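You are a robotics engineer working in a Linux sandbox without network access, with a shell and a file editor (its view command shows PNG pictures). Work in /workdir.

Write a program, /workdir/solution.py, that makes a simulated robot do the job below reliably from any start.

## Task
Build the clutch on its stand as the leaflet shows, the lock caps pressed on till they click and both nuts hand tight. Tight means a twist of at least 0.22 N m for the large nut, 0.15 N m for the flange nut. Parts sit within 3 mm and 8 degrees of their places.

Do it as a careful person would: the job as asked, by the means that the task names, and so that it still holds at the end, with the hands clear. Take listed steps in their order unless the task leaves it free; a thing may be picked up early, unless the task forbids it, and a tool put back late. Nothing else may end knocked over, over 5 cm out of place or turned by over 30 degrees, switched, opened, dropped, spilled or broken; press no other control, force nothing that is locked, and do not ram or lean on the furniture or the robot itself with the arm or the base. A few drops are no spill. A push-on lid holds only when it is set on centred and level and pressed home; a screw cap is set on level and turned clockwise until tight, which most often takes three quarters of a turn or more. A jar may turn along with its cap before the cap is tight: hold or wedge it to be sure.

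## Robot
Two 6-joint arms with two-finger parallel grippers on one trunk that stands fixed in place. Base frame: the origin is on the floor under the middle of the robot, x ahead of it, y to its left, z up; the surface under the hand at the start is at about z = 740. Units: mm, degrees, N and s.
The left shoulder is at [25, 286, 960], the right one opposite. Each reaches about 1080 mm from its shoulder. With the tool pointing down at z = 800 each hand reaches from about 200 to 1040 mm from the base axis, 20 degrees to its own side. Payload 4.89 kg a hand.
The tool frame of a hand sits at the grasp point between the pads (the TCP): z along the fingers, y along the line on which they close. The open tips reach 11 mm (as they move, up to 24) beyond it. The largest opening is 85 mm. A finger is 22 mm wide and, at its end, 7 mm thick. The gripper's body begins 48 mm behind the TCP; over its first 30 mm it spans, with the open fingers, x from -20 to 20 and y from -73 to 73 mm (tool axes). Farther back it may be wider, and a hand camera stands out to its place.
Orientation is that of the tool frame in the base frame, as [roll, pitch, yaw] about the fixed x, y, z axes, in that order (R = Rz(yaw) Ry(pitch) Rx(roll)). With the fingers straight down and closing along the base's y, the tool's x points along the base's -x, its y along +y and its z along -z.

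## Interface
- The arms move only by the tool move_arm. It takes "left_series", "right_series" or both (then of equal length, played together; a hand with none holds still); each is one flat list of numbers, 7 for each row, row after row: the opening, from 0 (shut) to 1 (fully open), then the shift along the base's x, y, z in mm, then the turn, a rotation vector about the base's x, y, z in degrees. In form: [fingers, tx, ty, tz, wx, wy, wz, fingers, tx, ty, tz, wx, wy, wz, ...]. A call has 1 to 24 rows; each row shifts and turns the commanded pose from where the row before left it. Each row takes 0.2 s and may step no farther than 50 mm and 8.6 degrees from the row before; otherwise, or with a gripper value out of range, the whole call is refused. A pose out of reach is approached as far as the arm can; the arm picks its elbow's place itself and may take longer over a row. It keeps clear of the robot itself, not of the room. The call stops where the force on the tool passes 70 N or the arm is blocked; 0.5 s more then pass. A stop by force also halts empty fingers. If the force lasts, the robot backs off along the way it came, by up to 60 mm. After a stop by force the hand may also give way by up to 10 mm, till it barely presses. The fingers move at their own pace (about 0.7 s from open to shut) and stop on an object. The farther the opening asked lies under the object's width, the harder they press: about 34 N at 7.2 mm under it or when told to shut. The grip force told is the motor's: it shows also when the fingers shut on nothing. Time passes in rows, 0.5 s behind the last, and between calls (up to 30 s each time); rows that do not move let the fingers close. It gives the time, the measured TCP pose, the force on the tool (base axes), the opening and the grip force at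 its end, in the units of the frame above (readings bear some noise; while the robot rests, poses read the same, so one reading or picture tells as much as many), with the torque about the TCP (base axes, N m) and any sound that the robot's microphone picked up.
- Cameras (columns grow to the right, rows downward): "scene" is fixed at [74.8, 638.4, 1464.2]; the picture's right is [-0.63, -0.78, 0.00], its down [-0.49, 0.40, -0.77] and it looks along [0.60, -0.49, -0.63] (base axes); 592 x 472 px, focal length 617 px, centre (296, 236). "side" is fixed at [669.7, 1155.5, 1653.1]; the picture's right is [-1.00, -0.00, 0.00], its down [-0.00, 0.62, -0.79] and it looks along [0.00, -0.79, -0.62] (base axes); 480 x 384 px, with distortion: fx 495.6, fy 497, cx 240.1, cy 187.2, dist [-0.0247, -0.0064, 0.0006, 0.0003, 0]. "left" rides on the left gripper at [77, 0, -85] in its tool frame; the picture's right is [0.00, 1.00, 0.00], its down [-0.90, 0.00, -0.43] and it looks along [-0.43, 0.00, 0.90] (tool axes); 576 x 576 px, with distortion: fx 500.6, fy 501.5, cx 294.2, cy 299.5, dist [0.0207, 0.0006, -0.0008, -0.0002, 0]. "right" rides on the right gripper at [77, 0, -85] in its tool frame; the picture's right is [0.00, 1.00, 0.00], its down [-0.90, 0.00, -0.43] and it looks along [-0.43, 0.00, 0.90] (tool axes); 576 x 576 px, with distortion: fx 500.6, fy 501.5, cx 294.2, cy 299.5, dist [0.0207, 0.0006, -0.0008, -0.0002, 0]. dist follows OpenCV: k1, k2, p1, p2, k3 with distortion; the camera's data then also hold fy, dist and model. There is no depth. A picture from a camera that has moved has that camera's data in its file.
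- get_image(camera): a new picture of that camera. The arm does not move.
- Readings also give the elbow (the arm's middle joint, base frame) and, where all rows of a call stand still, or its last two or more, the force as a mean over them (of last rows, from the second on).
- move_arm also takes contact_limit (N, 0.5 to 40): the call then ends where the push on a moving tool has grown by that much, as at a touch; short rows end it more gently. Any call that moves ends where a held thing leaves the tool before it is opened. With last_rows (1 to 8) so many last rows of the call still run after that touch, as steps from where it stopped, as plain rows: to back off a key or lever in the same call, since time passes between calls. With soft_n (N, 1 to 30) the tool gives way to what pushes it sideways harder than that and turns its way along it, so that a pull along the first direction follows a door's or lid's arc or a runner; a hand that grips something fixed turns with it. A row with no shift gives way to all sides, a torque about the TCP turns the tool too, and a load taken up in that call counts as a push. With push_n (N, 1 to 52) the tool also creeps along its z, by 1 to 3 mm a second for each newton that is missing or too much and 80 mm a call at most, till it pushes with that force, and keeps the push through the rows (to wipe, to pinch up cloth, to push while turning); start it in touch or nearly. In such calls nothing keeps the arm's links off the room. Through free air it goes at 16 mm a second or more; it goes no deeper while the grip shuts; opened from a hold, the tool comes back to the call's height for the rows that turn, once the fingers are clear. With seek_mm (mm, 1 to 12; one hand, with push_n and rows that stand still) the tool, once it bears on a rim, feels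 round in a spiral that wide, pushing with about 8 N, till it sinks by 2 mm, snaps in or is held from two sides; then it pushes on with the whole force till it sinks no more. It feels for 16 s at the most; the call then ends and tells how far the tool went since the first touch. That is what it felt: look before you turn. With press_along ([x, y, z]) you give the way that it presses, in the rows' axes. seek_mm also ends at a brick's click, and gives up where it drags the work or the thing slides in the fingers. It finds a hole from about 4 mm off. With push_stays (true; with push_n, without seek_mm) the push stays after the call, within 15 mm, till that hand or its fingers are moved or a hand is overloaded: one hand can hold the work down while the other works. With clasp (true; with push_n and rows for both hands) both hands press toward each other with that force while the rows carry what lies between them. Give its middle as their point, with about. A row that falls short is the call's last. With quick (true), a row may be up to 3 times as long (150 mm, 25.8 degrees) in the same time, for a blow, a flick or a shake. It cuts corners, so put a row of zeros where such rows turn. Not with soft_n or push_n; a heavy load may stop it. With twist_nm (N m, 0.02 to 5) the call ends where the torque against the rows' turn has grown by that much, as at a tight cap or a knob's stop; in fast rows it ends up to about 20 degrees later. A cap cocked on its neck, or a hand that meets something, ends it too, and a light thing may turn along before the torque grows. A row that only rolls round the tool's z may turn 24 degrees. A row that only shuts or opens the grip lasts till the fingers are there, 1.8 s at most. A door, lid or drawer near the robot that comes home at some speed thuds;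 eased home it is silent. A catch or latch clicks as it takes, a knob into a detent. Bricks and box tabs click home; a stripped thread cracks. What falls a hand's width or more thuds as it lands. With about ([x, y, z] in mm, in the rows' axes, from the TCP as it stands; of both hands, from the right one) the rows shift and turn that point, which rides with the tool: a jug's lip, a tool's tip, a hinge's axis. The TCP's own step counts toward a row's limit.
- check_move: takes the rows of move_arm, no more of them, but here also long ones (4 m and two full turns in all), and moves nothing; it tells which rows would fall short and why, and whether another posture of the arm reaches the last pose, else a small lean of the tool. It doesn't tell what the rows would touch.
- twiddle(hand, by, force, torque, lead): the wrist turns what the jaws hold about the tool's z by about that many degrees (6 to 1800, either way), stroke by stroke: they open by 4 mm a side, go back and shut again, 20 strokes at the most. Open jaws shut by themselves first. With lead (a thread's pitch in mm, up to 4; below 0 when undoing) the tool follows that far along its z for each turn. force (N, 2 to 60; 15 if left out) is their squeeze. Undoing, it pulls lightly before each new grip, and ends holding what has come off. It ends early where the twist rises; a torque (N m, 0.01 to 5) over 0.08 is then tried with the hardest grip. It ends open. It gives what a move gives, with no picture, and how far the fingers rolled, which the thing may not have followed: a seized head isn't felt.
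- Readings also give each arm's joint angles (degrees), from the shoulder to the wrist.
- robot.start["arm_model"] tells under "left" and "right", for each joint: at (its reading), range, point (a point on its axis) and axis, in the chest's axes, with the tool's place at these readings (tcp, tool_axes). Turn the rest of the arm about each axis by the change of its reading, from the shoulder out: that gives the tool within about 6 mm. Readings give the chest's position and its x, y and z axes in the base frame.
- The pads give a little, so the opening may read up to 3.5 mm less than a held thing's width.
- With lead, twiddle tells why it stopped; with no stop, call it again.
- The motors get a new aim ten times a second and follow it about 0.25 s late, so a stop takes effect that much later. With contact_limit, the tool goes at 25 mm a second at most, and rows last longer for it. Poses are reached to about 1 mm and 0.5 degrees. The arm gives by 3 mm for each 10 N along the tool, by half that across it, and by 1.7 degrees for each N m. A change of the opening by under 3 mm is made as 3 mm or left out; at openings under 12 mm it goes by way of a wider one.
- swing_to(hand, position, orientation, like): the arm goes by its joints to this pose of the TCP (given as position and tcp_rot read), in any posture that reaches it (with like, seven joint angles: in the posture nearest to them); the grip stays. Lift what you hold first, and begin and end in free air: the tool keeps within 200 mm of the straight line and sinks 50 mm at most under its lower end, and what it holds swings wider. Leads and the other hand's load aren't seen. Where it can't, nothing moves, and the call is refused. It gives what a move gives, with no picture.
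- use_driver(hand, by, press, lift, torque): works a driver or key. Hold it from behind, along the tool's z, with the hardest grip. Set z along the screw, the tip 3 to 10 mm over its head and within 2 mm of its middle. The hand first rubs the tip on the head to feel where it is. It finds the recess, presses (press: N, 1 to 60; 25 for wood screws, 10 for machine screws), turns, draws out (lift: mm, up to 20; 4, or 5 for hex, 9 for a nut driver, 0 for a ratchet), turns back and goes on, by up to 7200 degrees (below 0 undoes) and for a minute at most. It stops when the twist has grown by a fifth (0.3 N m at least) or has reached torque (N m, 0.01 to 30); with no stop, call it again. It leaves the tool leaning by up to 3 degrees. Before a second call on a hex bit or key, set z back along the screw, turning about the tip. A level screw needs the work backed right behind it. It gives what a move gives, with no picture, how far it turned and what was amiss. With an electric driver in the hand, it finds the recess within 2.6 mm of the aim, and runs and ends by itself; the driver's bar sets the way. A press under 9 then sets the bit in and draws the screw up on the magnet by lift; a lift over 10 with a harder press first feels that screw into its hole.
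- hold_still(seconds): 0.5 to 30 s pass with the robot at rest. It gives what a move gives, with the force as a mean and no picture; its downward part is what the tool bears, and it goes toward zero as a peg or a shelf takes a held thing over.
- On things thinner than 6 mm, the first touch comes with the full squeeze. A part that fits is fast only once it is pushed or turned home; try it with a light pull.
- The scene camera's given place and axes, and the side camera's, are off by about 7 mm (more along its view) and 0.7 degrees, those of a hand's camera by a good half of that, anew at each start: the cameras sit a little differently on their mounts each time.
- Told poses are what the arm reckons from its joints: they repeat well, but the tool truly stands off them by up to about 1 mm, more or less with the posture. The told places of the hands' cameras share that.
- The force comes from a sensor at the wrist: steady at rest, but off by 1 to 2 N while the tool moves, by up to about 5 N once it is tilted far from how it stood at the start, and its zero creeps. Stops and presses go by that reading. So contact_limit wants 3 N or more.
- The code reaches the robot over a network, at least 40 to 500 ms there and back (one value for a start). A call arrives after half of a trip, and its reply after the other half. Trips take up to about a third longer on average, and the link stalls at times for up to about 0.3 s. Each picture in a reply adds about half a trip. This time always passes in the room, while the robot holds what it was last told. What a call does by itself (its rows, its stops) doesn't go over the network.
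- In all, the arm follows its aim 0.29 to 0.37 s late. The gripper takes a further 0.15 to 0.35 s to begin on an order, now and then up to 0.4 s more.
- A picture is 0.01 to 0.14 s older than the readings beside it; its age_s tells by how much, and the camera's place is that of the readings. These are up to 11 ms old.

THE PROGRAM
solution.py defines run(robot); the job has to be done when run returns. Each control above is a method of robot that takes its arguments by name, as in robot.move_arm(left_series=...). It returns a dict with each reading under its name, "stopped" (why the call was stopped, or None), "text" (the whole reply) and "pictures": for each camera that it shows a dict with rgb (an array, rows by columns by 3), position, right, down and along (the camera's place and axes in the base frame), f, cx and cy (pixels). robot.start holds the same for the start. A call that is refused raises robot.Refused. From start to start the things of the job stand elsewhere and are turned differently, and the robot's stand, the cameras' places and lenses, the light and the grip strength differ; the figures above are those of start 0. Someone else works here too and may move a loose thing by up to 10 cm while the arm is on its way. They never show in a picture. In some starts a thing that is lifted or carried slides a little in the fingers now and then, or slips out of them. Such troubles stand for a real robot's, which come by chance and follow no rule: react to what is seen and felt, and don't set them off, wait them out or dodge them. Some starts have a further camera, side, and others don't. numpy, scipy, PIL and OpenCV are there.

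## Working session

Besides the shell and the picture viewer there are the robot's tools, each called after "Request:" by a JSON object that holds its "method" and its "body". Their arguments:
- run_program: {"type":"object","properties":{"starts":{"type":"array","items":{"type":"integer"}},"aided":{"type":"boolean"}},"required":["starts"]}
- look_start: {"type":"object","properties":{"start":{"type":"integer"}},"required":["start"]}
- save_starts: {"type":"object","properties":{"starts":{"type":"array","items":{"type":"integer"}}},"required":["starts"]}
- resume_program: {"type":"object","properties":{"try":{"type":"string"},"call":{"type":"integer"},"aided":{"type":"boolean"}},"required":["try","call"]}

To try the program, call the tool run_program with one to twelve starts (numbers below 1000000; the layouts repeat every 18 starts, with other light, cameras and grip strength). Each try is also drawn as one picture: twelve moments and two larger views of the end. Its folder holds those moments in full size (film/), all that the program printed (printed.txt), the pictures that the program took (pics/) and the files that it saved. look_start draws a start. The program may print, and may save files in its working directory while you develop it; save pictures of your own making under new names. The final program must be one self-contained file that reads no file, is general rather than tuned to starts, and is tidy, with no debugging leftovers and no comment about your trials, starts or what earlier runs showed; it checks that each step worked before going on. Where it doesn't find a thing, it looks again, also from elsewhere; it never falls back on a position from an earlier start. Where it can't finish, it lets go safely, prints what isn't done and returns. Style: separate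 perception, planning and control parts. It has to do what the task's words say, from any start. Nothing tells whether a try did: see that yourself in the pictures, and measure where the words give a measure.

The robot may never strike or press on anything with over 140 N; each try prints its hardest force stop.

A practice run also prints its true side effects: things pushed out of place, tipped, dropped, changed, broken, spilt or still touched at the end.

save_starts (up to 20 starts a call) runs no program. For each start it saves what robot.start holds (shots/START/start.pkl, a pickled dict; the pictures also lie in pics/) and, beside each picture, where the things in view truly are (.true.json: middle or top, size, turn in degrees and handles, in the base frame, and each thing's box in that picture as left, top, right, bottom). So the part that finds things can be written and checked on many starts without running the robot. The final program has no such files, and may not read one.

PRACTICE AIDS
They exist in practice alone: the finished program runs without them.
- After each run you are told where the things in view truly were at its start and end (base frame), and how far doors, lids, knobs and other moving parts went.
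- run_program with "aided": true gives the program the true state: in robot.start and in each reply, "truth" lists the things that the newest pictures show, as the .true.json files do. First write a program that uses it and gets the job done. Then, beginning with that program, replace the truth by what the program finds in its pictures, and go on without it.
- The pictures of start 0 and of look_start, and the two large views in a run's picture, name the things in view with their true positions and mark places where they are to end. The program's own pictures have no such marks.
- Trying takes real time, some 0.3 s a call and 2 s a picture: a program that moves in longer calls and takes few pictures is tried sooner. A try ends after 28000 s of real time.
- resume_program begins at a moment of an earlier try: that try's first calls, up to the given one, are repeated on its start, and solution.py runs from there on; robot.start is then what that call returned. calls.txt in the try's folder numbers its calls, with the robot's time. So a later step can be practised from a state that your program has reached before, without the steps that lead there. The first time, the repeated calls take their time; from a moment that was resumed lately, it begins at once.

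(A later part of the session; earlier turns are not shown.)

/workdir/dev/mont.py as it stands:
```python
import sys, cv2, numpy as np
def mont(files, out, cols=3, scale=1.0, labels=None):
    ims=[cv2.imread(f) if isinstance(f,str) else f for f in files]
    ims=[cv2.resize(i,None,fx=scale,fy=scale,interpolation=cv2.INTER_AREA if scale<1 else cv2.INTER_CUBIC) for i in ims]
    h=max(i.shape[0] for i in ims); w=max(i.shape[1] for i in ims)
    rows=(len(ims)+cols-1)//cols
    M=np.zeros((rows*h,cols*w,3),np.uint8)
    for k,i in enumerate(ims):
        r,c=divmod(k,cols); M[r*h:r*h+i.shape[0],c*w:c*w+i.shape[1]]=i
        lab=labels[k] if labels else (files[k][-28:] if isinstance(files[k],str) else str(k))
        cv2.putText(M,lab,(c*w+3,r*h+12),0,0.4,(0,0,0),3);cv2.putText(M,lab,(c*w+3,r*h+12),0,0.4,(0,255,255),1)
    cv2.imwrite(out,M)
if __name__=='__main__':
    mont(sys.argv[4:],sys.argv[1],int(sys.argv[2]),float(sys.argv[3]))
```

Request:
{"method": "run_program", "body": {"starts": [3,4,5,6,7,8,9,10,11,12,13,14], "aided": true}}

```text
start 3: the program ran to its end; ended at 72 s after 48 calls; force stops 0; side effects: none; picture: runs/007_start3/film.png
truly, at the start (base frame, mm): clutch stand middle [789.0, -57.0, 787.0], turned -149.0 degrees; drive plate middle [785.0, 146.0, 777.0], turned -89.0 degrees; clutch drum middle [781.0, 290.0, 771.0], turned -89.0 degrees; retaining ring middle [568.0, 331.0, 753.0], turned -2.0 degrees; brass spacer middle [678.0, 110.0, 756.0], turned -89.0 degrees; thick washer middle [602.0, 174.0, 761.0], turned -89.0 degrees; clutch shoe middle [533.0, -401.0, 759.0], turned 164.0 degrees; rubber damper middle [606.0, -247.0, 755.0], turned -57.0 degrees; clutch spring middle [761.0, -290.0, 753.0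], turned 0.0 degrees; clutch shoe middle [781.0, -392.0, 762.0], turned -63.0 degrees; rubber damper middle [831.0, -332.0, 755.0], turned -67.0 degrees; clutch spring middle [590.0, -304.0, 753.0], turned 45.0 degrees; clutch shoe middle [754.0, -530.0, 761.0], turned 17.0 degrees; rubber damper middle [823.0, -480.0, 755.0], turned 16.0 degrees; clutch spring middle [682.0, -509.0, 753.0], turned 172.0 degrees; large nut middle [684.0, 304.0, 754.0], turned 11.0 degrees
truly, at the end (base frame, mm): clutch stand middle [789.0, -57.0, 787.0], turned -149.0 degrees; drive plate middle [785.0, 146.0, 777.0], turned -89.0 degrees; clutch drum middle [781.0, 290.0, 771.0], turned -89.0 degrees; retaining ring middle [568.0, 331.0, 753.0], turned -2.0 degrees; brass spacer middle [678.0, 110.0, 756.0], turned -89.0 degrees; thick washer middle [602.0, 174.0, 761.0], turned -89.0 degrees; clutch shoe middle [533.0, -401.0, 759.0], turned 164.0 degrees; rubber damper middle [606.0, -247.0, 755.0], turned -57.0 degrees; clutch spring middle [761.0, -290.0, 753.0], turned 0.0 degrees; clutch shoe middle [781.0, -392.0, 762.0], turned -63.0 degrees; rubber damper middle [831.0, -332.0, 755.0], turned -67.0 degrees; clutch spring middle [590.0, -304.0, 753.0], turned 45.0 degrees; clutch shoe middle [754.0, -530.0, 761.0], turned 17.0 degrees; rubber damper middle [823.0, -480.0, 755.0], turned 16.0 degrees; clutch spring middle [682.0, -509.0, 753.0], turned 172.0 degrees; large nut middle [684.0, 304.0, 754.0], turned 11.0 degrees
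short left [851. 140. 967.] [832.2 140.  967.2] t_elbow: [7.2, -411.0, 1381.9]
left joints allow a turn about the tool's z of: [180.0, -160.0]
chest position: [0.3, -0.2, 960.1]
chest axes: [[1.0, 0.0, -0.0002], [0.0, 1.0, 0.0], [0.0002, 0.0, 1.0]]
short left [821. -57. 880.] [829.1 129.3 961.4] t_elbow: [7.2, -411.0, 1381.9]
left joints allow a turn about the tool's z of: [180.0, -160.0]
chest position: [0.1, -0.3, 960.1]
chest axes: [[1.0, 0.0, 0.0], [0.0, 1.0, 0.0001], [0.0, -0.0001, 1.0]]
short right [821. -57. 880.] [ 833.5 -177.8  921.2] .0 mm and 1.0 degrees)
right joints allow a turn about the tool's z of: [160.0, -180.0]
chest position: [0.0, -0.1, 960.1]
chest axes: [[1.0, 0.0001, 0.0001], [-0.0001, 1.0, 0.0], [-0.0001, 0.0, 1.0]]

start 4: the program ran to its end; ended at 64 s after 48 calls; force stops 0; side effects: none; picture: runs/007_start4/film.png
truly, at the start (base frame, mm): clutch stand middle [623.0, 21.0, 787.0], turned -6.0 degrees; drive plate middle [648.0, 246.0, 777.0], turned -91.0 degrees; clutch drum middle [652.0, 390.0, 771.0], turned -91.0 degrees; retaining ring middle [523.0, 478.0, 752.0], turned 88.0 degrees; brass spacer middle [520.0, 146.0, 747.0], turned -16.0 degrees; thick washer middle [467.0, 282.0, 761.0], turned -91.0 degrees; clutch shoe middle [623.0, -340.0, 762.0], turned 131.0 degrees; rubber damper middle [386.0, -298.0, 746.0], turned 15.0 degrees; clutch spring middle [403.0, -364.0, 753.0], turned 111.0 degrees; clutch shoe middle [531.0, -280.0, 762.0], turned -174.0 degrees; rubber damper middle [714.0, -248.0, 746.0], turned 125.0 degrees; clutch spring middle [441.0, -312.0, 753.0], turned 178.0 degrees; clutch shoe middle [576.0, -455.0, 758.0], turned 173.0 degrees; rubber damper middle [677.0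, -467.0, 746.0], turned -8.0 degrees; clutch spring middle [413.0, -154.0, 753.0], turned -13.0 degrees; large nut middle [541.0, 245.0, 754.0], turned 175.0 degrees
truly, at the end (base frame, mm): clutch stand middle [623.0, 21.0, 787.0], turned -6.0 degrees; drive plate middle [648.0, 246.0, 777.0], turned -91.0 degrees; clutch drum middle [652.0, 390.0, 771.0], turned -91.0 degrees; retaining ring middle [523.0, 478.0, 752.0], turned 88.0 degrees; brass spacer middle [520.0, 146.0, 747.0], turned -16.0 degrees; thick washer middle [467.0, 282.0, 761.0], turned -91.0 degrees; clutch shoe middle [623.0, -340.0, 762.0], turned 131.0 degrees; rubber damper middle [386.0, -298.0, 746.0], turned 15.0 degrees; clutch spring middle [403.0, -364.0, 753.0], turned 111.0 degrees; clutch shoe middle [531.0, -280.0, 762.0], turned -174.0 degrees; rubber damper middle [714.0, -248.0, 746.0], turned 125.0 degrees; clutch spring middle [441.0, -312.0, 753.0], turned 178.0 degrees; clutch shoe middle [576.0, -455.0, 758.0], turned 173.0 degrees; rubber damper middle [677.0, -467.0, 746.0], turned -8.0 degrees; clutch spring middle [413.0, -154.0, 753.0], turned -13.0 degrees; large nut middle [541.0, 245.0, 754.0], turned 175.0 degrees

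start 5: the program ran to its end; ended at 62 s after 48 calls; force stops 0; side effects: none; picture: runs/007_start5/film.png
truly, at the start (base frame, mm): clutch stand middle [603.0, -29.0, 787.0], turned 90.0 degrees; drive plate middle [740.0, 197.0, 777.0], turned -92.0 degrees; clutch drum middle [745.0, 341.0, 771.0], turned -92.0 degrees; retaining ring middle [597.0, 427.0, 752.0], turned 119.0 degrees; brass spacer middle [629.0, 78.0, 747.0], turned -62.0 degrees; thick washer middle [559.0, 234.0, 761.0], turned -92.0 degrees; clutch shoe middle [781.0, -242.0, 762.0], turned 170.0 degrees; rubber damper middle [640.0, -436.0, 755.0], turned -96.0 degrees; clutch spring middle [628.0, -202.0, 753.0], turned 145.0 degrees; clutch shoe middle [693.0, -275.0, 762.0], turned -122.0 degrees; rubber damper middle [578.0, -247.0, 755.0], turned 84.0 degrees; clutch spring middle [553.0, -339.0, 753.0], turned 31.0 degrees; clutch shoe middle [723.0, -437.0, 762.0], turned -45.0 degrees; rubber damper middle [645.0, -410.0, 755.0], turned -90.0 degrees; clutch spring middle [482.0, -348.0, 747.0], turned 129.0 degrees; large nut middle [584.0, 280.0, 754.0], turned 134.0 degrees
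truly, at the end (base frame, mm): clutch stand middle [603.0, -29.0, 787.0], turned 90.0 degrees; drive plate middle [740.0, 197.0, 777.0], turned -92.0 degrees; clutch drum middle [745.0, 341.0, 771.0], turned -92.0 degrees; retaining ring middle [597.0, 427.0, 752.0], turned 119.0 degrees; brass spacer middle [629.0, 78.0, 747.0], turned -62.0 degrees; thick washer middle [559.0, 234.0, 761.0], turned -92.0 degrees; clutch shoe middle [781.0, -242.0, 762.0], turned 170.0 degrees; rubber damper middle [640.0, -436.0, 755.0], turned -96.0 degrees; clutch spring middle [628.0, -202.0, 753.0], turned 145.0 degrees; clutch shoe middle [693.0, -275.0, 762.0], turned -122.0 degrees; rubber damper middle [578.0, -247.0, 755.0], turned 84.0 degrees; clutch spring middle [553.0, -339.0, 753.0], turned 31.0 degrees; clutch shoe middle [723.0, -437.0, 762.0], turned -45.0 degrees; rubber damper middle [645.0, -410.0, 755.0], turned -90.0 degrees; clutch spring middle [482.0, -348.0, 747.0], turned 129.0 degrees; large nut middle [584.0, 280.0, 754.0], turned 134.0 degrees

start 6: the program ran to its end; ended at 83 s after 48 calls; force stops 0; side effects: none; picture: runs/007_start6/film.png
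truly, at the start (base frame, mm): clutch stand middle [691.0, 38.0, 787.0], turned -177.0 degrees; drive plate middle [732.0, 248.0, 777.0], turned -90.0 degrees; clutch drum middle [764.0, 408.0, 771.0], turned 98.0 degrees; retaining ring middle [547.0, 463.0, 754.0], turned 112.0 degrees; brass spacer middle [600.0, 149.0, 747.0], turned -129.0 degrees; thick washer middle [550.0, 280.0, 761.0], turned -90.0 degrees; clutch shoe middle [774.0, -179.0, 762.0], turned 83.0 degrees; rubber damper middle [825.0, -383.0, 746.0], turned -19.0 degrees; clutch spring middle [558.0, -364.0, 753.0], turned 74.0 degrees; clutch shoe middle [697.0, -270.0, 762.0], turned 70.0 degrees; clutch spring middle [503.0, -250.0, 753.0], turned -91.0 degrees; clutch shoe middle [736.0, -358.0, 762.0], turned -90.0 degrees; rubber damper middle [722.0, -396.0, 755.0], turned 92.0 degrees; clutch spring middle [639.0, -403.0, 753.0], turned -115.0 degrees; large nut middle [551.0, 285.0, 754.0], turned -145.0 degrees; flange nut middle [623.0, 232.0, 755.0], turned 135.0 degrees
truly, at the end (base frame, mm): clutch stand middle [691.0, 38.0, 787.0], turned -177.0 degrees; drive plate middle [732.0, 248.0, 777.0], turned -90.0 degrees; clutch drum middle [764.0, 408.0, 771.0], turned 98.0 degrees; retaining ring middle [547.0, 463.0, 754.0], turned 112.0 degrees; brass spacer middle [600.0, 149.0, 747.0], turned -129.0 degrees; thick washer middle [550.0, 280.0, 761.0], turned -90.0 degrees; clutch shoe middle [774.0, -179.0, 762.0], turned 83.0 degrees; rubber damper middle [825.0, -383.0, 746.0], turned -19.0 degrees; clutch spring middle [558.0, -364.0, 753.0], turned 74.0 degrees; clutch shoe middle [697.0, -270.0, 762.0], turned 70.0 degrees; rubber damper middle [518.0, -315.0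, 755.0], turned 75.0 degrees; clutch spring middle [503.0, -250.0, 753.0], turned -91.0 degrees; clutch shoe middle [736.0, -358.0, 762.0], turned -90.0 degrees; rubber damper middle [722.0, -396.0, 755.0], turned 92.0 degrees; clutch spring middle [639.0, -403.0, 753.0], turned -115.0 degrees; large nut middle [551.0, 285.0, 754.0], turned -145.0 degrees

start 7: the program ran to its end; ended at 63 s after 48 calls; force stops 0; side effects: none; picture: runs/007_start7/film.png
truly, at the start (base frame, mm): clutch stand middle [797.0, 25.0, 787.0], turned 46.0 degrees; drive plate middle [858.0, 240.0, 777.0], turned -92.0 degrees; clutch drum middle [941.0, 388.0, 771.0], turned -4.0 degrees; retaining ring middle [743.0, 465.0, 753.0], turned -49.0 degrees; brass spacer middle [750.0, 210.0, 756.0], turned -92.0 degrees; thick washer middle [678.0, 277.0, 761.0], turned -92.0 degrees; clutch shoe middle [863.0, -160.0, 762.0], turned 139.0 degrees; rubber damper middle [636.0, -258.0, 746.0], turned -111.0 degrees; clutch spring middle [692.0, -422.0, 744.0], turned 1.0 degrees; clutch shoe middle [873.0, -273.0, 762.0], turned -145.0 degrees; rubber damper middle [682.0, -219.0, 755.0], turned -1.0 degrees; clutch spring middle [726.0, -250.0, 753.0], turned -109.0 degrees; clutch shoe middle [869.0, -355.0, 762.0], turned 92.0 degrees; rubber damper middle [912.0, -438.0, 746.0], turned 23.0 degrees; clutch spring middle [777.0, -408.0, 753.0], turned 113.0 degrees; large nut middle [738.0, 343.0, 754.0], turned 109.0 degrees
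truly, at the end (base frame, mm): clutch stand middle [797.0, 25.0, 787.0], turned 46.0 degrees; drive plate middle [858.0, 240.0, 777.0], turned -92.0 degrees; clutch drum middle [941.0, 388.0, 771.0], turned -4.0 degrees; retaining ring middle [743.0, 465.0, 753.0], turned -49.0 degrees; brass spacer middle [750.0, 210.0, 756.0], turned -92.0 degrees; thick washer middle [678.0, 277.0, 761.0], turned -92.0 degrees; clutch shoe middle [863.0, -160.0, 762.0], turned 139.0 degrees; rubber damper middle [636.0, -258.0, 746.0], turned -111.0 degrees; clutch spring middle [692.0, -422.0, 744.0], turned 1.0 degrees; clutch shoe middle [873.0, -273.0, 762.0], turned -145.0 degrees; rubber damper middle [682.0, -219.0, 755.0], turned -1.0 degrees; clutch spring middle [726.0, -250.0, 753.0], turned -109.0 degrees; clutch shoe middle [869.0, -355.0, 762.0], turned 92.0 degrees; rubber damper middle [912.0, -438.0, 746.0], turned 23.0 degrees; clutch spring middle [777.0, -408.0, 753.0], turned 113.0 degrees; large nut middle [738.0, 343.0, 754.0], turned 109.0 degrees
short left [925. 378. 967.] [ 873.3  335.6 1007.6] _elbow: [6.8, -411.1, 1381.8]
left joints allow a turn about the tool's z of: [170.0, -170.0]
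chest position: [-0.1, -0.1, 960.1]
chest axes: [[1.0, 0.0, 0.0001], [0.0, 1.0, 0.0], [-0.0001, 0.0, 1.0]]
short left [925. 238. 967.] [857.9 239.4 966.3] w: [6.8, -411.1, 1381.8]
left joints allow a turn about the tool's z of: [170.0, -170.0]
chest position: [0.1, 0.0, 960.1]
chest axes: [[1.0, 0.0, -0.0001], [0.0, 1.0, -0.0001], [0.0001, 0.0001, 1.0]]
short left [829.  25. 880.] [853.8 221.2 958.4] w: [6.8, -411.1, 1381.8]
left joints allow a turn about the tool's z of: [170.0, -170.0]
chest position: [0.1, 0.0, 960.1]
chest axes: [[1.0, 0.0, -0.0001], [0.0, 1.0, -0.0001], [0.0001, 0.0001, 1.0]]
short right [ 925. -379.  967.] [ 872.9 -336.4 1007.2] r); short by 7.0 mm and 0.0 degrees)
right joints allow a turn about the tool's z of: [170.0, -170.0]
chest position: [0.0, -0.1, 960.1]
chest axes: [[1.0, 0.0, 0.0], [0.0, 1.0, 0.0], [0.0, 0.0, 1.0]]
short right [ 925. -239.  967.] [ 858.7 -239.8  966.7] .0 mm and 0.0 degrees)
right joints allow a turn about the tool's z of: [170.0, -170.0]
chest position: [0.1, -0.2, 960.1]
chest axes: [[1.0, 0.0, -0.0001], [0.0, 1.0, 0.0001], [0.0001, -0.0001, 1.0]]
short right [829.  25. 880.] [ 854.9 -217.8  959.5] rt by 12.0 mm and 1.0 degrees)
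right joints allow a turn about the tool's z of: [170.0, -180.0]
chest position: [0.0, 0.1, 960.1]
chest axes: [[1.0, 0.0, 0.0], [0.0, 1.0, -0.0002], [0.0, 0.0002, 1.0]]

start 8: the program ran to its end; ended at 80 s after 48 calls; force stops 0; side effects: none; picture: runs/007_start8/film.png
truly, at the start (base frame, mm): clutch stand middle [606.0, -114.0, 787.0], turned 57.0 degrees; drive plate middle [629.0, 161.0, 777.0], turned -84.0 degrees; clutch drum middle [614.0, 304.0, 771.0], turned -84.0 degrees; retaining ring middle [448.0, 329.0, 754.0], turned 160.0 degrees; brass spacer middle [516.0, 28.0, 747.0], turned -85.0 degrees; thick washer middle [445.0, 174.0, 761.0], turned -84.0 degrees; clutch shoe middle [636.0, -288.0, 762.0], turned -90.0 degrees; rubber damper middle [447.0, -232.0, 746.0], turned 30.0 degrees; clutch spring middle [571.0, -264.0, 753.0], turned 85.0 degrees; clutch shoe middle [616.0, -377.0, 762.0], turned -102.0 degrees; rubber damper middle [424.0, -406.0, 755.0], turned 57.0 degrees; clutch spring middle [418.0, -351.0, 753.0], turned 141.0 degrees; clutch shoe middle [636.0, -458.0, 762.0], turned -90.0 degrees; rubber damper middle [643.0, -530.0, 746.0], turned -20.0 degrees; clutch spring middle [475.0, -497.0, 753.0], turned 29.0 degrees; large nut middle [706.0, 195.0, 752.0], turned -21.0 degrees
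truly, at the end (base frame, mm): clutch stand middle [606.0, -114.0, 787.0], turned 57.0 degrees; drive plate middle [629.0, 161.0, 777.0], turned -84.0 degrees; clutch drum middle [614.0, 304.0, 771.0], turned -84.0 degrees; retaining ring middle [448.0, 329.0, 754.0], turned 160.0 degrees; brass spacer middle [516.0, 28.0, 747.0], turned -85.0 degrees; thick washer middle [445.0, 174.0, 761.0], turned -84.0 degrees; clutch shoe middle [636.0, -288.0, 762.0], turned -90.0 degrees; rubber damper middle [447.0, -232.0, 746.0], turned 30.0 degrees; clutch spring middle [571.0, -264.0, 753.0], turned 85.0 degrees; clutch shoe middle [616.0, -377.0, 762.0], turned -102.0 degrees; rubber damper middle [424.0, -406.0, 755.0], turned 57.0 degrees; clutch spring middle [418.0, -351.0, 753.0], turned 141.0 degrees; clutch shoe middle [636.0, -458.0, 762.0], turned -90.0 degrees; rubber damper middle [643.0, -530.0, 746.0], turned -20.0 degrees; clutch spring middle [475.0, -497.0, 753.0], turned 29.0 degrees; large nut middle [706.0, 195.0, 752.0], turned -21.0 degrees

start 9: the program ran to its end; ended at 64 s after 48 calls; force stops 0; side effects: none; picture: runs/007_start9/film.png
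truly, at the start (base frame, mm): clutch stand middle [669.0, 12.0, 787.0], turned 168.0 degrees; drive plate middle [714.0, 226.0, 777.0], turned -98.0 degrees; clutch drum middle [768.0, 361.0, 771.0], turned -101.0 degrees; retaining ring middle [625.0, 384.0, 754.0], turned 98.0 degrees; brass spacer middle [617.0, 185.0, 756.0], turned -57.0 degrees; thick washer middle [538.0, 281.0, 761.0], turned -98.0 degrees; clutch shoe middle [748.0, -155.0, 762.0], turned 66.0 degrees; rubber damper middle [541.0, -172.0, 755.0], turned 86.0 degrees; clutch spring middle [640.0, -131.0, 749.0], turned 121.0 degrees; clutch shoe middle [733.0, -315.0, 762.0], turned -44.0 degrees; rubber damper middle [731.0, -212.0, 755.0], turned -52.0 degrees; clutch spring middle [594.0, -250.0, 753.0], turned 79.0 degrees; clutch shoe middle [747.0, -395.0, 762.0], turned -95.0 degrees; rubber damper middle [661.0, -392.0, 755.0], turned -1.0 degrees; clutch spring middle [536.0, -405.0, 753.0], turned -131.0 degrees; large nut middle [612.0, 272.0, 754.0], turned -98.0 degrees
truly, at the end (base frame, mm): clutch stand middle [669.0, 12.0, 787.0], turned 168.0 degrees; drive plate middle [714.0, 226.0, 777.0], turned -98.0 degrees; clutch drum middle [768.0, 361.0, 771.0], turned -101.0 degrees; retaining ring middle [625.0, 384.0, 754.0], turned 98.0 degrees; brass spacer middle [617.0, 185.0, 756.0], turned -57.0 degrees; thick washer middle [538.0, 281.0, 761.0], turned -98.0 degrees; clutch shoe middle [748.0, -155.0, 762.0], turned 66.0 degrees; rubber damper middle [541.0, -172.0, 755.0], turned 86.0 degrees; clutch spring middle [640.0, -131.0, 749.0], turned 121.0 degrees; clutch shoe middle [733.0, -315.0, 762.0], turned -44.0 degrees; rubber damper middle [731.0, -212.0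, 755.0], turned -52.0 degrees; clutch spring middle [594.0, -250.0, 753.0], turned 79.0 degrees; clutch shoe middle [747.0, -395.0, 762.0], turned -95.0 degrees; rubber damper middle [661.0, -392.0, 755.0], turned -1.0 degrees; clutch spring middle [536.0, -405.0, 753.0], turned -131.0 degrees; large nut middle [612.0, 272.0, 754.0], turned -98.0 degrees

start 10: the program ran to its end; ended at 73 s after 48 calls; force stops 0; side effects: none; picture: runs/007_start10/film.png
truly, at the start (base frame, mm): clutch stand middle [486.0, 21.0, 787.0], turned -4.0 degrees; drive plate middle [577.0, 249.0, 777.0], turned -90.0 degrees; clutch drum middle [678.0, 381.0, 769.0], turned -180.0 degrees; retaining ring middle [401.0, 428.0, 754.0], turned -62.0 degrees; brass spacer middle [557.0, 134.0, 747.0], turned -65.0 degrees; thick washer middle [395.0, 281.0, 761.0], turned -90.0 degrees; clutch shoe middle [586.0, -188.0, 762.0], turned -90.0 degrees; rubber damper middle [498.0, -148.0, 755.0], turned -172.0 degrees; clutch spring middle [361.0, -365.0, 753.0], turned 165.0 degrees; clutch shoe middle [625.0, -304.0, 762.0], turned 100.0 degrees; rubber damper middle [466.0, -209.0, 755.0], turned 120.0 degrees; clutch spring middle [389.0, -231.0, 753.0], turned -90.0 degrees; clutch shoe middle [612.0, -460.0, 758.0], turned 177.0 degrees; rubber damper middle [491.0, -417.0, 755.0], turned -124.0 degrees; clutch spring middle [406.0, -440.0, 744.0], turned 34.0 degrees; large nut middle [409.0, 238.0, 754.0], turned 38.0 degrees
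truly, at the end (base frame, mm): clutch stand middle [486.0, 21.0, 787.0], turned -4.0 degrees; drive plate middle [577.0, 249.0, 777.0], turned -90.0 degrees; clutch drum middle [678.0, 381.0, 769.0], turned -180.0 degrees; retaining ring middle [401.0, 428.0, 754.0], turned -62.0 degrees; brass spacer middle [557.0, 134.0, 747.0], turned -65.0 degrees; thick washer middle [395.0, 281.0, 761.0], turned -90.0 degrees; clutch shoe middle [586.0, -188.0, 762.0], turned -90.0 degrees; rubber damper middle [498.0, -148.0, 755.0], turned -172.0 degrees; clutch spring middle [361.0, -365.0, 753.0], turned 165.0 degrees; clutch shoe middle [625.0, -304.0, 762.0], turned 100.0 degrees; rubber damper middle [466.0, -209.0, 755.0], turned 120.0 degrees; clutch spring middle [389.0, -231.0, 753.0], turned -90.0 degrees; clutch shoe middle [612.0, -460.0, 758.0], turned 177.0 degrees; rubber damper middle [491.0, -417.0, 755.0], turned -124.0 degrees; clutch spring middle [406.0, -440.0, 744.0], turned 34.0 degrees; large nut middle [409.0, 238.0, 754.0], turned 38.0 degrees

start 11: the program ran to its end; ended at 70 s after 48 calls; force stops 0; side effects: none; picture: runs/007_start11/film.png
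truly, at the start (base frame, mm): clutch stand middle [707.0, 64.0, 787.0], turned -154.0 degrees; drive plate middle [682.0, 248.0, 777.0], turned -90.0 degrees; clutch drum middle [760.0, 431.0, 768.0], turned 96.0 degrees; retaining ring middle [480.0, 432.0, 754.0], turned -20.0 degrees; brass spacer middle [552.0, 135.0, 747.0], turned 142.0 degrees; thick washer middle [500.0, 280.0, 761.0], turned -90.0 degrees; clutch shoe middle [611.0, -134.0, 761.0], turned 26.0 degrees; rubber damper middle [435.0, -226.0, 746.0], turned 115.0 degrees; clutch spring middle [454.0, -164.0, 753.0], turned -75.0 degrees; clutch shoe middle [467.0, -284.0, 762.0], turned 4.0 degrees; rubber damper middle [679.0, -233.0, 755.0], turned -73.0 degrees; clutch spring middle [537.0, -311.0, 756.0], turned 78.0 degrees; clutch shoe middle [666.0, -385.0, 762.0], turned 104.0 degrees; rubber damper middle [595.0, -360.0, 755.0], turned -90.0 degrees; clutch spring middle [767.0, -365.0, 744.0], turned -92.0 degrees; large nut middle [575.0, 280.0, 754.0], turned -90.0 degrees
truly, at the end (base frame, mm): clutch stand middle [707.0, 64.0, 787.0], turned -154.0 degrees; drive plate middle [682.0, 248.0, 777.0], turned -90.0 degrees; clutch drum middle [760.0, 431.0, 768.0], turned 96.0 degrees; retaining ring middle [480.0, 432.0, 754.0], turned -20.0 degrees; brass spacer middle [552.0, 135.0, 747.0], turned 142.0 degrees; thick washer middle [500.0, 280.0, 761.0], turned -90.0 degrees; clutch shoe middle [611.0, -134.0, 761.0], turned 26.0 degrees; rubber damper middle [435.0, -226.0, 746.0], turned 115.0 degrees; clutch spring middle [454.0, -164.0, 753.0], turned -75.0 degrees; clutch shoe middle [467.0, -284.0, 762.0], turned 4.0 degrees; rubber damper middle [679.0, -233.0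, 755.0], turned -73.0 degrees; clutch spring middle [537.0, -311.0, 756.0], turned 78.0 degrees; clutch shoe middle [666.0, -385.0, 762.0], turned 104.0 degrees; rubber damper middle [595.0, -360.0, 755.0], turned -90.0 degrees; clutch spring middle [767.0, -365.0, 744.0], turned -92.0 degrees; large nut middle [575.0, 280.0, 754.0], turned -90.0 degrees
short right [739.  64. 880.] [739.8  29.7 890.9] 0 mm and 1.0 degrees)
right joints allow a turn about the tool's z of: [150.0, -190.0]
chest position: [-0.0, -0.0, 960.1]
chest axes: [[1.0, 0.0001, -0.0001], [-0.0001, 1.0, 0.0], [0.0001, 0.0, 1.0]]

start 12: the program ran to its end; ended at 68 s after 48 calls; force stops 0; side effects: none; picture: runs/007_start12/film.png
truly, at the start (base frame, mm): clutch stand middle [652.0, -61.0, 787.0], turned 60.0 degrees; drive plate middle [648.0, 150.0, 777.0], turned -89.0 degrees; clutch drum middle [695.0, 321.0, 770.0], turned 93.0 degrees; retaining ring middle [457.0, 350.0, 754.0], turned 71.0 degrees; brass spacer middle [567.0, 93.0, 756.0], turned -28.0 degrees; thick washer middle [466.0, 179.0, 761.0], turned -89.0 degrees; clutch shoe middle [677.0, -262.0, 762.0], turned -47.0 degrees; rubber damper middle [578.0, -242.0, 755.0], turned -124.0 degrees; clutch spring middle [528.0, -260.0, 753.0], turned -18.0 degrees; clutch shoe middle [444.0, -324.0, 762.0], turned -89.0 degrees; rubber damper middle [445.0, -430.0, 755.0], turned 120.0 degrees; clutch spring middle [720.0, -429.0, 744.0], turned -121.0 degrees; clutch shoe middle [617.0, -549.0, 758.0], turned 39.0 degrees; rubber damper middle [550.0, -512.0, 755.0], turned 55.0 degrees; clutch spring middle [476.0, -252.0, 753.0], turned 58.0 degrees; large nut middle [541.0, 180.0, 754.0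], turned -89.0 degrees
truly, at the end (base frame, mm): clutch stand middle [652.0, -61.0, 787.0], turned 60.0 degrees; drive plate middle [648.0, 150.0, 777.0], turned -89.0 degrees; clutch drum middle [695.0, 321.0, 770.0], turned 93.0 degrees; retaining ring middle [457.0, 350.0, 754.0], turned 71.0 degrees; brass spacer middle [567.0, 93.0, 756.0], turned -28.0 degrees; thick washer middle [466.0, 179.0, 761.0], turned -89.0 degrees; clutch shoe middle [677.0, -262.0, 762.0], turned -47.0 degrees; rubber damper middle [578.0, -242.0, 755.0], turned -124.0 degrees; clutch spring middle [528.0, -260.0, 753.0], turned -18.0 degrees; clutch shoe middle [444.0, -324.0, 762.0], turned -89.0 degrees; rubber damper middle [445.0, -430.0, 755.0], turned 120.0 degrees; clutch spring middle [720.0, -429.0, 744.0], turned -121.0 degrees; clutch shoe middle [617.0, -549.0, 758.0], turned 39.0 degrees; rubber damper middle [550.0, -512.0, 755.0], turned 55.0 degrees; clutch spring middle [476.0, -252.0, 753.0], turned 58.0 degrees; large nut middle [541.0, 180.0, 754.0], turned -89.0 degrees

start 13: the program ran to its end; ended at 68 s after 48 calls; force stops 0; side effects: none; picture: runs/007_start13/film.png
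truly, at the start (base frame, mm): clutch stand middle [732.0, -18.0, 787.0], turned -168.0 degrees; drive plate middle [819.0, 252.0, 777.0], turned -89.0 degrees; clutch drum middle [817.0, 396.0, 771.0], turned -89.0 degrees; retaining ring middle [623.0, 404.0, 754.0], turned -18.0 degrees; brass spacer middle [702.0, 129.0, 747.0], turned -80.0 degrees; thick washer middle [637.0, 281.0, 761.0], turned -89.0 degrees; clutch shoe middle [752.0, -176.0, 762.0], turned -159.0 degrees; rubber damper middle [566.0, -172.0, 755.0], turned 49.0 degrees; clutch spring middle [641.0, -158.0, 753.0], turned 25.0 degrees; clutch shoe middle [861.0, -311.0, 762.0], turned -3.0 degrees; rubber damper middle [817.0, -249.0, 755.0], turned 169.0 degrees; clutch spring middle [609.0, -330.0, 753.0], turned 64.0 degrees; clutch shoe middle [827.0, -469.0, 753.0], turned 156.0 degrees; rubber damper middle [810.0, -356.0, 755.0], turned 25.0 degrees; clutch spring middle [529.0, -320.0, 744.0], turned 70.0 degrees; large nut middle [712.0, 282.0, 754.0], turned -89.0 degrees
truly, at the end (base frame, mm): clutch stand middle [732.0, -18.0, 787.0], turned -168.0 degrees; drive plate middle [819.0, 252.0, 777.0], turned -89.0 degrees; clutch drum middle [817.0, 396.0, 771.0], turned -89.0 degrees; retaining ring middle [623.0, 404.0, 754.0], turned -18.0 degrees; brass spacer middle [702.0, 129.0, 747.0], turned -80.0 degrees; thick washer middle [637.0, 281.0, 761.0], turned -89.0 degrees; clutch shoe middle [752.0, -176.0, 762.0], turned -159.0 degrees; rubber damper middle [566.0, -172.0, 755.0], turned 49.0 degrees; clutch spring middle [641.0, -158.0, 753.0], turned 25.0 degrees; clutch shoe middle [861.0, -311.0, 762.0], turned -3.0 degrees; rubber damper middle [817.0, -249.0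, 755.0], turned 169.0 degrees; clutch spring middle [609.0, -330.0, 753.0], turned 64.0 degrees; clutch shoe middle [827.0, -469.0, 753.0], turned 156.0 degrees; rubber damper middle [810.0, -356.0, 755.0], turned 25.0 degrees; clutch spring middle [529.0, -320.0, 744.0], turned 70.0 degrees; large nut middle [712.0, 282.0, 754.0], turned -89.0 degrees
short left [885. 386. 967.] [877.7 381.  972.1]  [7.0, -410.9, 1381.9]
left joints allow a turn about the tool's z of: [160.0, -180.0]
chest position: [-0.2, -0.1, 959.9]
chest axes: [[1.0, 0.0, 0.0001], [0.0, 1.0, 0.0001], [-0.0001, -0.0001, 1.0]]
short left [885. 246. 967.] [859.3 246.9 967.4] t_elbow: [7.0, -410.9, 1381.9]
left joints allow a turn about the tool's z of: [170.0, -170.0]
chest position: [-0.2, 0.0, 959.9]
chest axes: [[1.0, 0.0, 0.0001], [0.0, 1.0, 0.0], [-0.0001, 0.0, 1.0]]
short left [764. -18. 880.] [794.3  70.4 908.2]  -410.9, 1381.9]
left joints allow a turn about the tool's z of: [180.0, -160.0]
chest position: [-0.1, 0.0, 959.9]
chest axes: [[1.0, -0.0001, -0.0001], [0.0001, 1.0, -0.0001], [0.0001, 0.0001, 1.0]]
short right [ 885. -352.  967.] [ 874.6 -344.3  976.6] .0 mm and 1.0 degrees)
right joints allow a turn about the tool's z of: [170.0, -170.0]
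chest position: [0.1, -0.1, 959.9]
chest axes: [[1.0, 0.0, -0.0001], [0.0, 1.0, 0.0001], [0.0001, -0.0001, 1.0]]
short right [ 885. -212.  967.] [ 851.3 -212.7  966.9] t by 34.0 mm and 0.0 degrees)
right joints allow a turn about the tool's z of: [170.0, -180.0]
chest position: [-0.2, 0.0, 959.9]
chest axes: [[1.0, 0.0, 0.0001], [0.0, 1.0, 0.0], [-0.0001, 0.0, 1.0]]

start 14: the program ran to its end; ended at 76 s after 48 calls; force stops 0; side effects: none; picture: runs/007_start14/film.png
truly, at the start (base frame, mm): clutch stand middle [808.0, -6.0, 787.0], turned -175.0 degrees; drive plate middle [780.0, 218.0, 777.0], turned -92.0 degrees; clutch drum middle [838.0, 375.0, 771.0], turned 145.0 degrees; retaining ring middle [637.0, 430.0, 754.0], turned -69.0 degrees; brass spacer middle [732.0, 107.0, 747.0], turned -64.0 degrees; thick washer middle [599.0, 256.0, 761.0], turned -92.0 degrees; clutch shoe middle [789.0, -148.0, 762.0], turned 55.0 degrees; rubber damper middle [597.0, -174.0, 755.0], turned -59.0 degrees; clutch spring middle [661.0, -390.0, 753.0], turned 94.0 degrees; clutch shoe middle [818.0, -230.0, 762.0], turned 100.0 degrees; rubber damper middle [779.0, -284.0, 755.0], turned 135.0 degrees; clutch spring middle [663.0, -303.0, 753.0], turned 132.0 degrees; clutch shoe middle [770.0, -351.0, 762.0], turned 118.0 degrees; rubber damper middle [791.0, -430.0, 746.0], turned -22.0 degrees; clutch spring middle [562.0, -418.0, 753.0], turned -19.0 degrees; large nut middle [634.0, 276.0, 754.0], turned -4.0 degrees
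truly, at the end (base frame, mm): clutch stand middle [808.0, -6.0, 787.0], turned -175.0 degrees; drive plate middle [780.0, 218.0, 777.0], turned -92.0 degrees; clutch drum middle [838.0, 375.0, 771.0], turned 145.0 degrees; retaining ring middle [637.0, 430.0, 754.0], turned -69.0 degrees; brass spacer middle [732.0, 107.0, 747.0], turned -64.0 degrees; thick washer middle [599.0, 256.0, 761.0], turned -92.0 degrees; clutch shoe middle [789.0, -148.0, 762.0], turned 55.0 degrees; rubber damper middle [597.0, -174.0, 755.0], turned -59.0 degrees; clutch spring middle [661.0, -390.0, 753.0], turned 94.0 degrees; clutch shoe middle [818.0, -230.0, 762.0], turned 100.0 degrees; rubber damper middle [779.0, -284.0, 755.0], turned 135.0 degrees; clutch spring middle [663.0, -303.0, 753.0], turned 132.0 degrees; clutch shoe middle [770.0, -351.0, 762.0], turned 118.0 degrees; rubber damper middle [791.0, -430.0, 746.0], turned -22.0 degrees; clutch spring middle [562.0, -418.0, 753.0], turned -19.0 degrees; large nut middle [634.0, 276.0, 754.0], turned -4.0 degrees
short left [840.  -6. 880.] [844.2 186.  955.2] : [7.1, -411.1, 1382.0]
left joints allow a turn about the tool's z of: [180.0, -160.0]
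chest position: [-0.3, 0.1, 960.1]
chest axes: [[1.0, 0.0, 0.0001], [0.0, 1.0, -0.0001], [-0.0001, 0.0001, 1.0]]
short right [840.  -6. 880.] [ 843.8 -190.2  951.4] .0 mm and 1.0 degrees)
right joints allow a turn about the tool's z of: [170.0, -180.0]
chest position: [-0.2, 0.1, 960.1]
chest axes: [[1.0, 0.0001, 0.0], [-0.0001, 1.0, -0.0001], [0.0, 0.0001, 1.0]]
```

Request:
{"method": "run_program", "body": {"starts": [15,16,17], "aided": true}}

```text
start 15: the program ran to its end; ended at 65 s after 48 calls; force stops 0; side effects: none; picture: runs/008_start15/film.png
truly, at the start (base frame, mm): clutch stand middle [580.0, 8.0, 787.0], turned -21.0 degrees; drive plate middle [711.0, 198.0, 777.0], turned -88.0 degrees; clutch drum middle [705.0, 342.0, 771.0], turned -88.0 degrees; retaining ring middle [576.0, 403.0, 754.0], turned 1.0 degrees; brass spacer middle [620.0, 138.0, 756.0], turned 58.0 degrees; thick washer middle [528.0, 223.0, 761.0], turned -88.0 degrees; clutch shoe middle [668.0, -194.0, 762.0], turned -7.0 degrees; rubber damper middle [501.0, -387.0, 755.0], turned -103.0 degrees; clutch spring middle [570.0, -196.0, 753.0], turned 139.0 degrees; clutch shoe middle [569.0, -330.0, 762.0], turned 22.0 degrees; rubber damper middle [709.0, -267.0, 755.0], turned 50.0 degrees; clutch spring middle [769.0, -287.0, 747.0], turned 169.0 degrees; clutch shoe middle [727.0, -404.0, 762.0], turned -136.0 degrees; rubber damper middle [603.0, -441.0, 755.0], turned 129.0 degrees; clutch spring middle [436.0, -371.0, 744.0], turned 106.0 degrees; large nut middle [587.0, 257.0, 754.0], turned 18.0 degrees
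truly, at the end (base frame, mm): clutch stand middle [580.0, 8.0, 787.0], turned -21.0 degrees; drive plate middle [711.0, 198.0, 777.0], turned -88.0 degrees; clutch drum middle [705.0, 342.0, 771.0], turned -88.0 degrees; retaining ring middle [576.0, 403.0, 754.0], turned 1.0 degrees; brass spacer middle [620.0, 138.0, 756.0], turned 58.0 degrees; thick washer middle [528.0, 223.0, 761.0], turned -88.0 degrees; clutch shoe middle [668.0, -194.0, 762.0], turned -7.0 degrees; rubber damper middle [501.0, -387.0, 755.0], turned -103.0 degrees; clutch spring middle [570.0, -196.0, 753.0], turned 139.0 degrees; clutch shoe middle [569.0, -330.0, 762.0], turned 22.0 degrees; rubber damper middle [709.0, -267.0, 755.0], turned 50.0 degrees; clutch spring middle [769.0, -287.0, 747.0], turned 169.0 degrees; clutch shoe middle [727.0, -404.0, 762.0], turned -136.0 degrees; rubber damper middle [603.0, -441.0, 755.0], turned 129.0 degrees; clutch spring middle [436.0, -371.0, 744.0], turned 106.0 degrees; large nut middle [587.0, 257.0, 754.0], turned 18.0 degrees

start 16: the program ran to its end; ended at 92 s after 48 calls; force stops 0; side effects: none; picture: runs/008_start16/film.png
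truly, at the start (base frame, mm): clutch stand middle [477.0, -26.0, 787.0], turned 17.0 degrees; drive plate middle [595.0, 254.0, 777.0], turned -97.0 degrees; clutch drum middle [641.0, 402.0, 771.0], turned -162.0 degrees; retaining ring middle [439.0, 448.0, 754.0], turned -84.0 degrees; brass spacer middle [552.0, 105.0, 747.0], turned 7.0 degrees; thick washer middle [418.0, 307.0, 761.0], turned -97.0 degrees; clutch shoe middle [531.0, -181.0, 762.0], turned -108.0 degrees; rubber damper middle [354.0, -133.0, 746.0], turned -116.0 degrees; clutch spring middle [626.0, -153.0, 753.0], turned -128.0 degrees; clutch shoe middle [352.0, -232.0, 762.0], turned 143.0 degrees; rubber damper middle [661.0, -278.0, 746.0], turned -144.0 degrees; clutch spring middle [588.0, -307.0, 753.0], turned 174.0 degrees; clutch shoe middle [587.0, -389.0, 762.0], turned -157.0 degrees; rubber damper middle [522.0, -410.0, 755.0], turned -115.0 degrees; clutch spring middle [362.0, -364.0, 753.0], turned 115.0 degrees; large nut middle [455.0, 342.0, 754.0], turned 49.0 degrees
truly, at the end (base frame, mm): clutch stand middle [477.0, -26.0, 787.0], turned 17.0 degrees; drive plate middle [595.0, 254.0, 777.0], turned -97.0 degrees; clutch drum middle [641.0, 402.0, 771.0], turned -162.0 degrees; retaining ring middle [439.0, 448.0, 754.0], turned -84.0 degrees; brass spacer middle [552.0, 105.0, 747.0], turned 7.0 degrees; thick washer middle [418.0, 307.0, 761.0], turned -97.0 degrees; clutch shoe middle [531.0, -181.0, 762.0], turned -108.0 degrees; rubber damper middle [354.0, -133.0, 746.0], turned -116.0 degrees; clutch spring middle [626.0, -153.0, 753.0], turned -128.0 degrees; clutch shoe middle [352.0, -232.0, 762.0], turned 143.0 degrees; rubber damper middle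 [661.0, -278.0, 746.0], turned -144.0 degrees; clutch spring middle [588.0, -307.0, 753.0], turned 174.0 degrees; clutch shoe middle [587.0, -389.0, 762.0], turned -157.0 degrees; rubber damper middle [522.0, -410.0, 755.0], turned -115.0 degrees; clutch spring middle [362.0, -364.0, 753.0], turned 115.0 degrees; large nut middle [455.0, 342.0, 754.0], turned 49.0 degrees

start 17: the program ran to its end; ended at 70 s after 48 calls; force stops 0; side effects: none; picture: runs/008_start17/film.png
truly, at the start (base frame, mm): clutch stand middle [689.0, -13.0, 787.0], turned -5.0 degrees; drive plate middle [682.0, 248.0, 777.0], turned -90.0 degrees; clutch drum middle [691.0, 416.0, 771.0], turned -166.0 degrees; retaining ring middle [468.0, 405.0, 754.0], turned -24.0 degrees; brass spacer middle [575.0, 215.0, 756.0], turned -90.0 degrees; thick washer middle [500.0, 280.0, 761.0], turned -90.0 degrees; clutch shoe middle [760.0, -191.0, 762.0], turned 92.0 degrees; rubber damper middle [686.0, -172.0, 755.0], turned -80.0 degrees; clutch spring middle [633.0, -171.0, 753.0], turned -11.0 degrees; clutch shoe middle [686.0, -273.0, 762.0], turned -90.0 degrees; rubber damper middle [768.0, -322.0, 746.0], turned -109.0 degrees; clutch spring middle [456.0, -326.0, 753.0], turned 57.0 degrees; clutch shoe middle [668.0, -430.0, 761.0], turned -150.0 degrees; rubber damper middle [590.0, -381.0, 755.0], turned -72.0 degrees; clutch spring middle [467.0, -434.0, 747.0], turned -127.0 degrees; large nut middle [575.0, 280.0, 754.0], turned -90.0 degrees
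truly, at the end (base frame, mm): clutch stand middle [689.0, -13.0, 787.0], turned -5.0 degrees; drive plate middle [682.0, 248.0, 777.0], turned -90.0 degrees; clutch drum middle [691.0, 416.0, 771.0], turned -166.0 degrees; retaining ring middle [468.0, 405.0, 754.0], turned -24.0 degrees; brass spacer middle [575.0, 215.0, 756.0], turned -90.0 degrees; thick washer middle [500.0, 280.0, 761.0], turned -90.0 degrees; clutch shoe middle [760.0, -191.0, 762.0], turned 92.0 degrees; rubber damper middle [686.0, -172.0, 755.0], turned -80.0 degrees; clutch spring middle [633.0, -171.0, 753.0], turned -11.0 degrees; clutch shoe middle [686.0, -273.0, 762.0], turned -90.0 degrees; rubber damper middle [768.0, -322.0, 746.0], turned -109.0 degrees; clutch spring middle [456.0, -326.0, 753.0], turned 57.0 degrees; clutch shoe middle [668.0, -430.0, 761.0], turned -150.0 degrees; rubber damper middle [590.0, -381.0, 755.0], turned -72.0 degrees; clutch spring middle [467.0, -434.0, 747.0], turned -127.0 degrees; large nut middle [575.0, 280.0, 754.0], turned -90.0 degrees
```

```bash
cd /workdir && mkdir -p data && for s in $(seq 0 17); do cp runs/00[678]_start$s/log.pkl data/survey$s.pkl; done; cp runs/005_start0/log.pkl data/close0.pkl
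cat > dev/mosaic0.py <<'E'
import pickle,numpy as np,cv2,sys
sys.path.insert(0,'dev')
from mont import mont
def ortho(p,X,Y,z):
    C=np.stack([p['right'],p['down'],p['along']],1);q=(np.stack([X,Y,0*X+z],-1)-p['position'])@C
    n=q[...,:2]/q[...,2:];n=n*(1+.0207*(n**2).sum(-1,keepdims=True));uv=(n*[p['f'],p['fy']]+[p['cx'],p['cy']]).astype(np.float32)
    m=np.full((576,576),255,np.uint8);m[365:,:150]=0;m[365:,435:]=0;m[[0,-1]]=0;m[:,[0,-1]]=0
    w=cv2.distanceTransform(m,2,3)
    return cv2.remap(p['rgb'],uv[...,0],uv[...,1],1),cv2.remap(w,uv[...,0],uv[...,1],1)
ims=[]
for s in range(18):
    log=pickle.load(open(f'data/survey{s}.pkl','rb'))
    E=[e for e in log if e['side']==sys.argv[1] and e['name']=='survey'];c=np.mean([e['aim'] for e in E],0)-[55,0,0]
    t=np.arange(-210,210,.7);X,Y=np.meshgrid(c[0]-t,c[1]-t,indexing='ij')
    O=[ortho(e['pic'],X,Y,750) for e in E];k=np.argmax([w for i,w in O],0)
    ims.append(np.take_along_axis(np.array([i for i,w in O]),k[None,...,None],0)[0][:,:,::-1].copy())
mont(ims[:9],'view/a.png',3);mont(ims[9:],'view/b.png',3,1,[str(i) for i in range(9,18)])
E
python3 dev/mosaic0.py right
```

```text
(no output)
```

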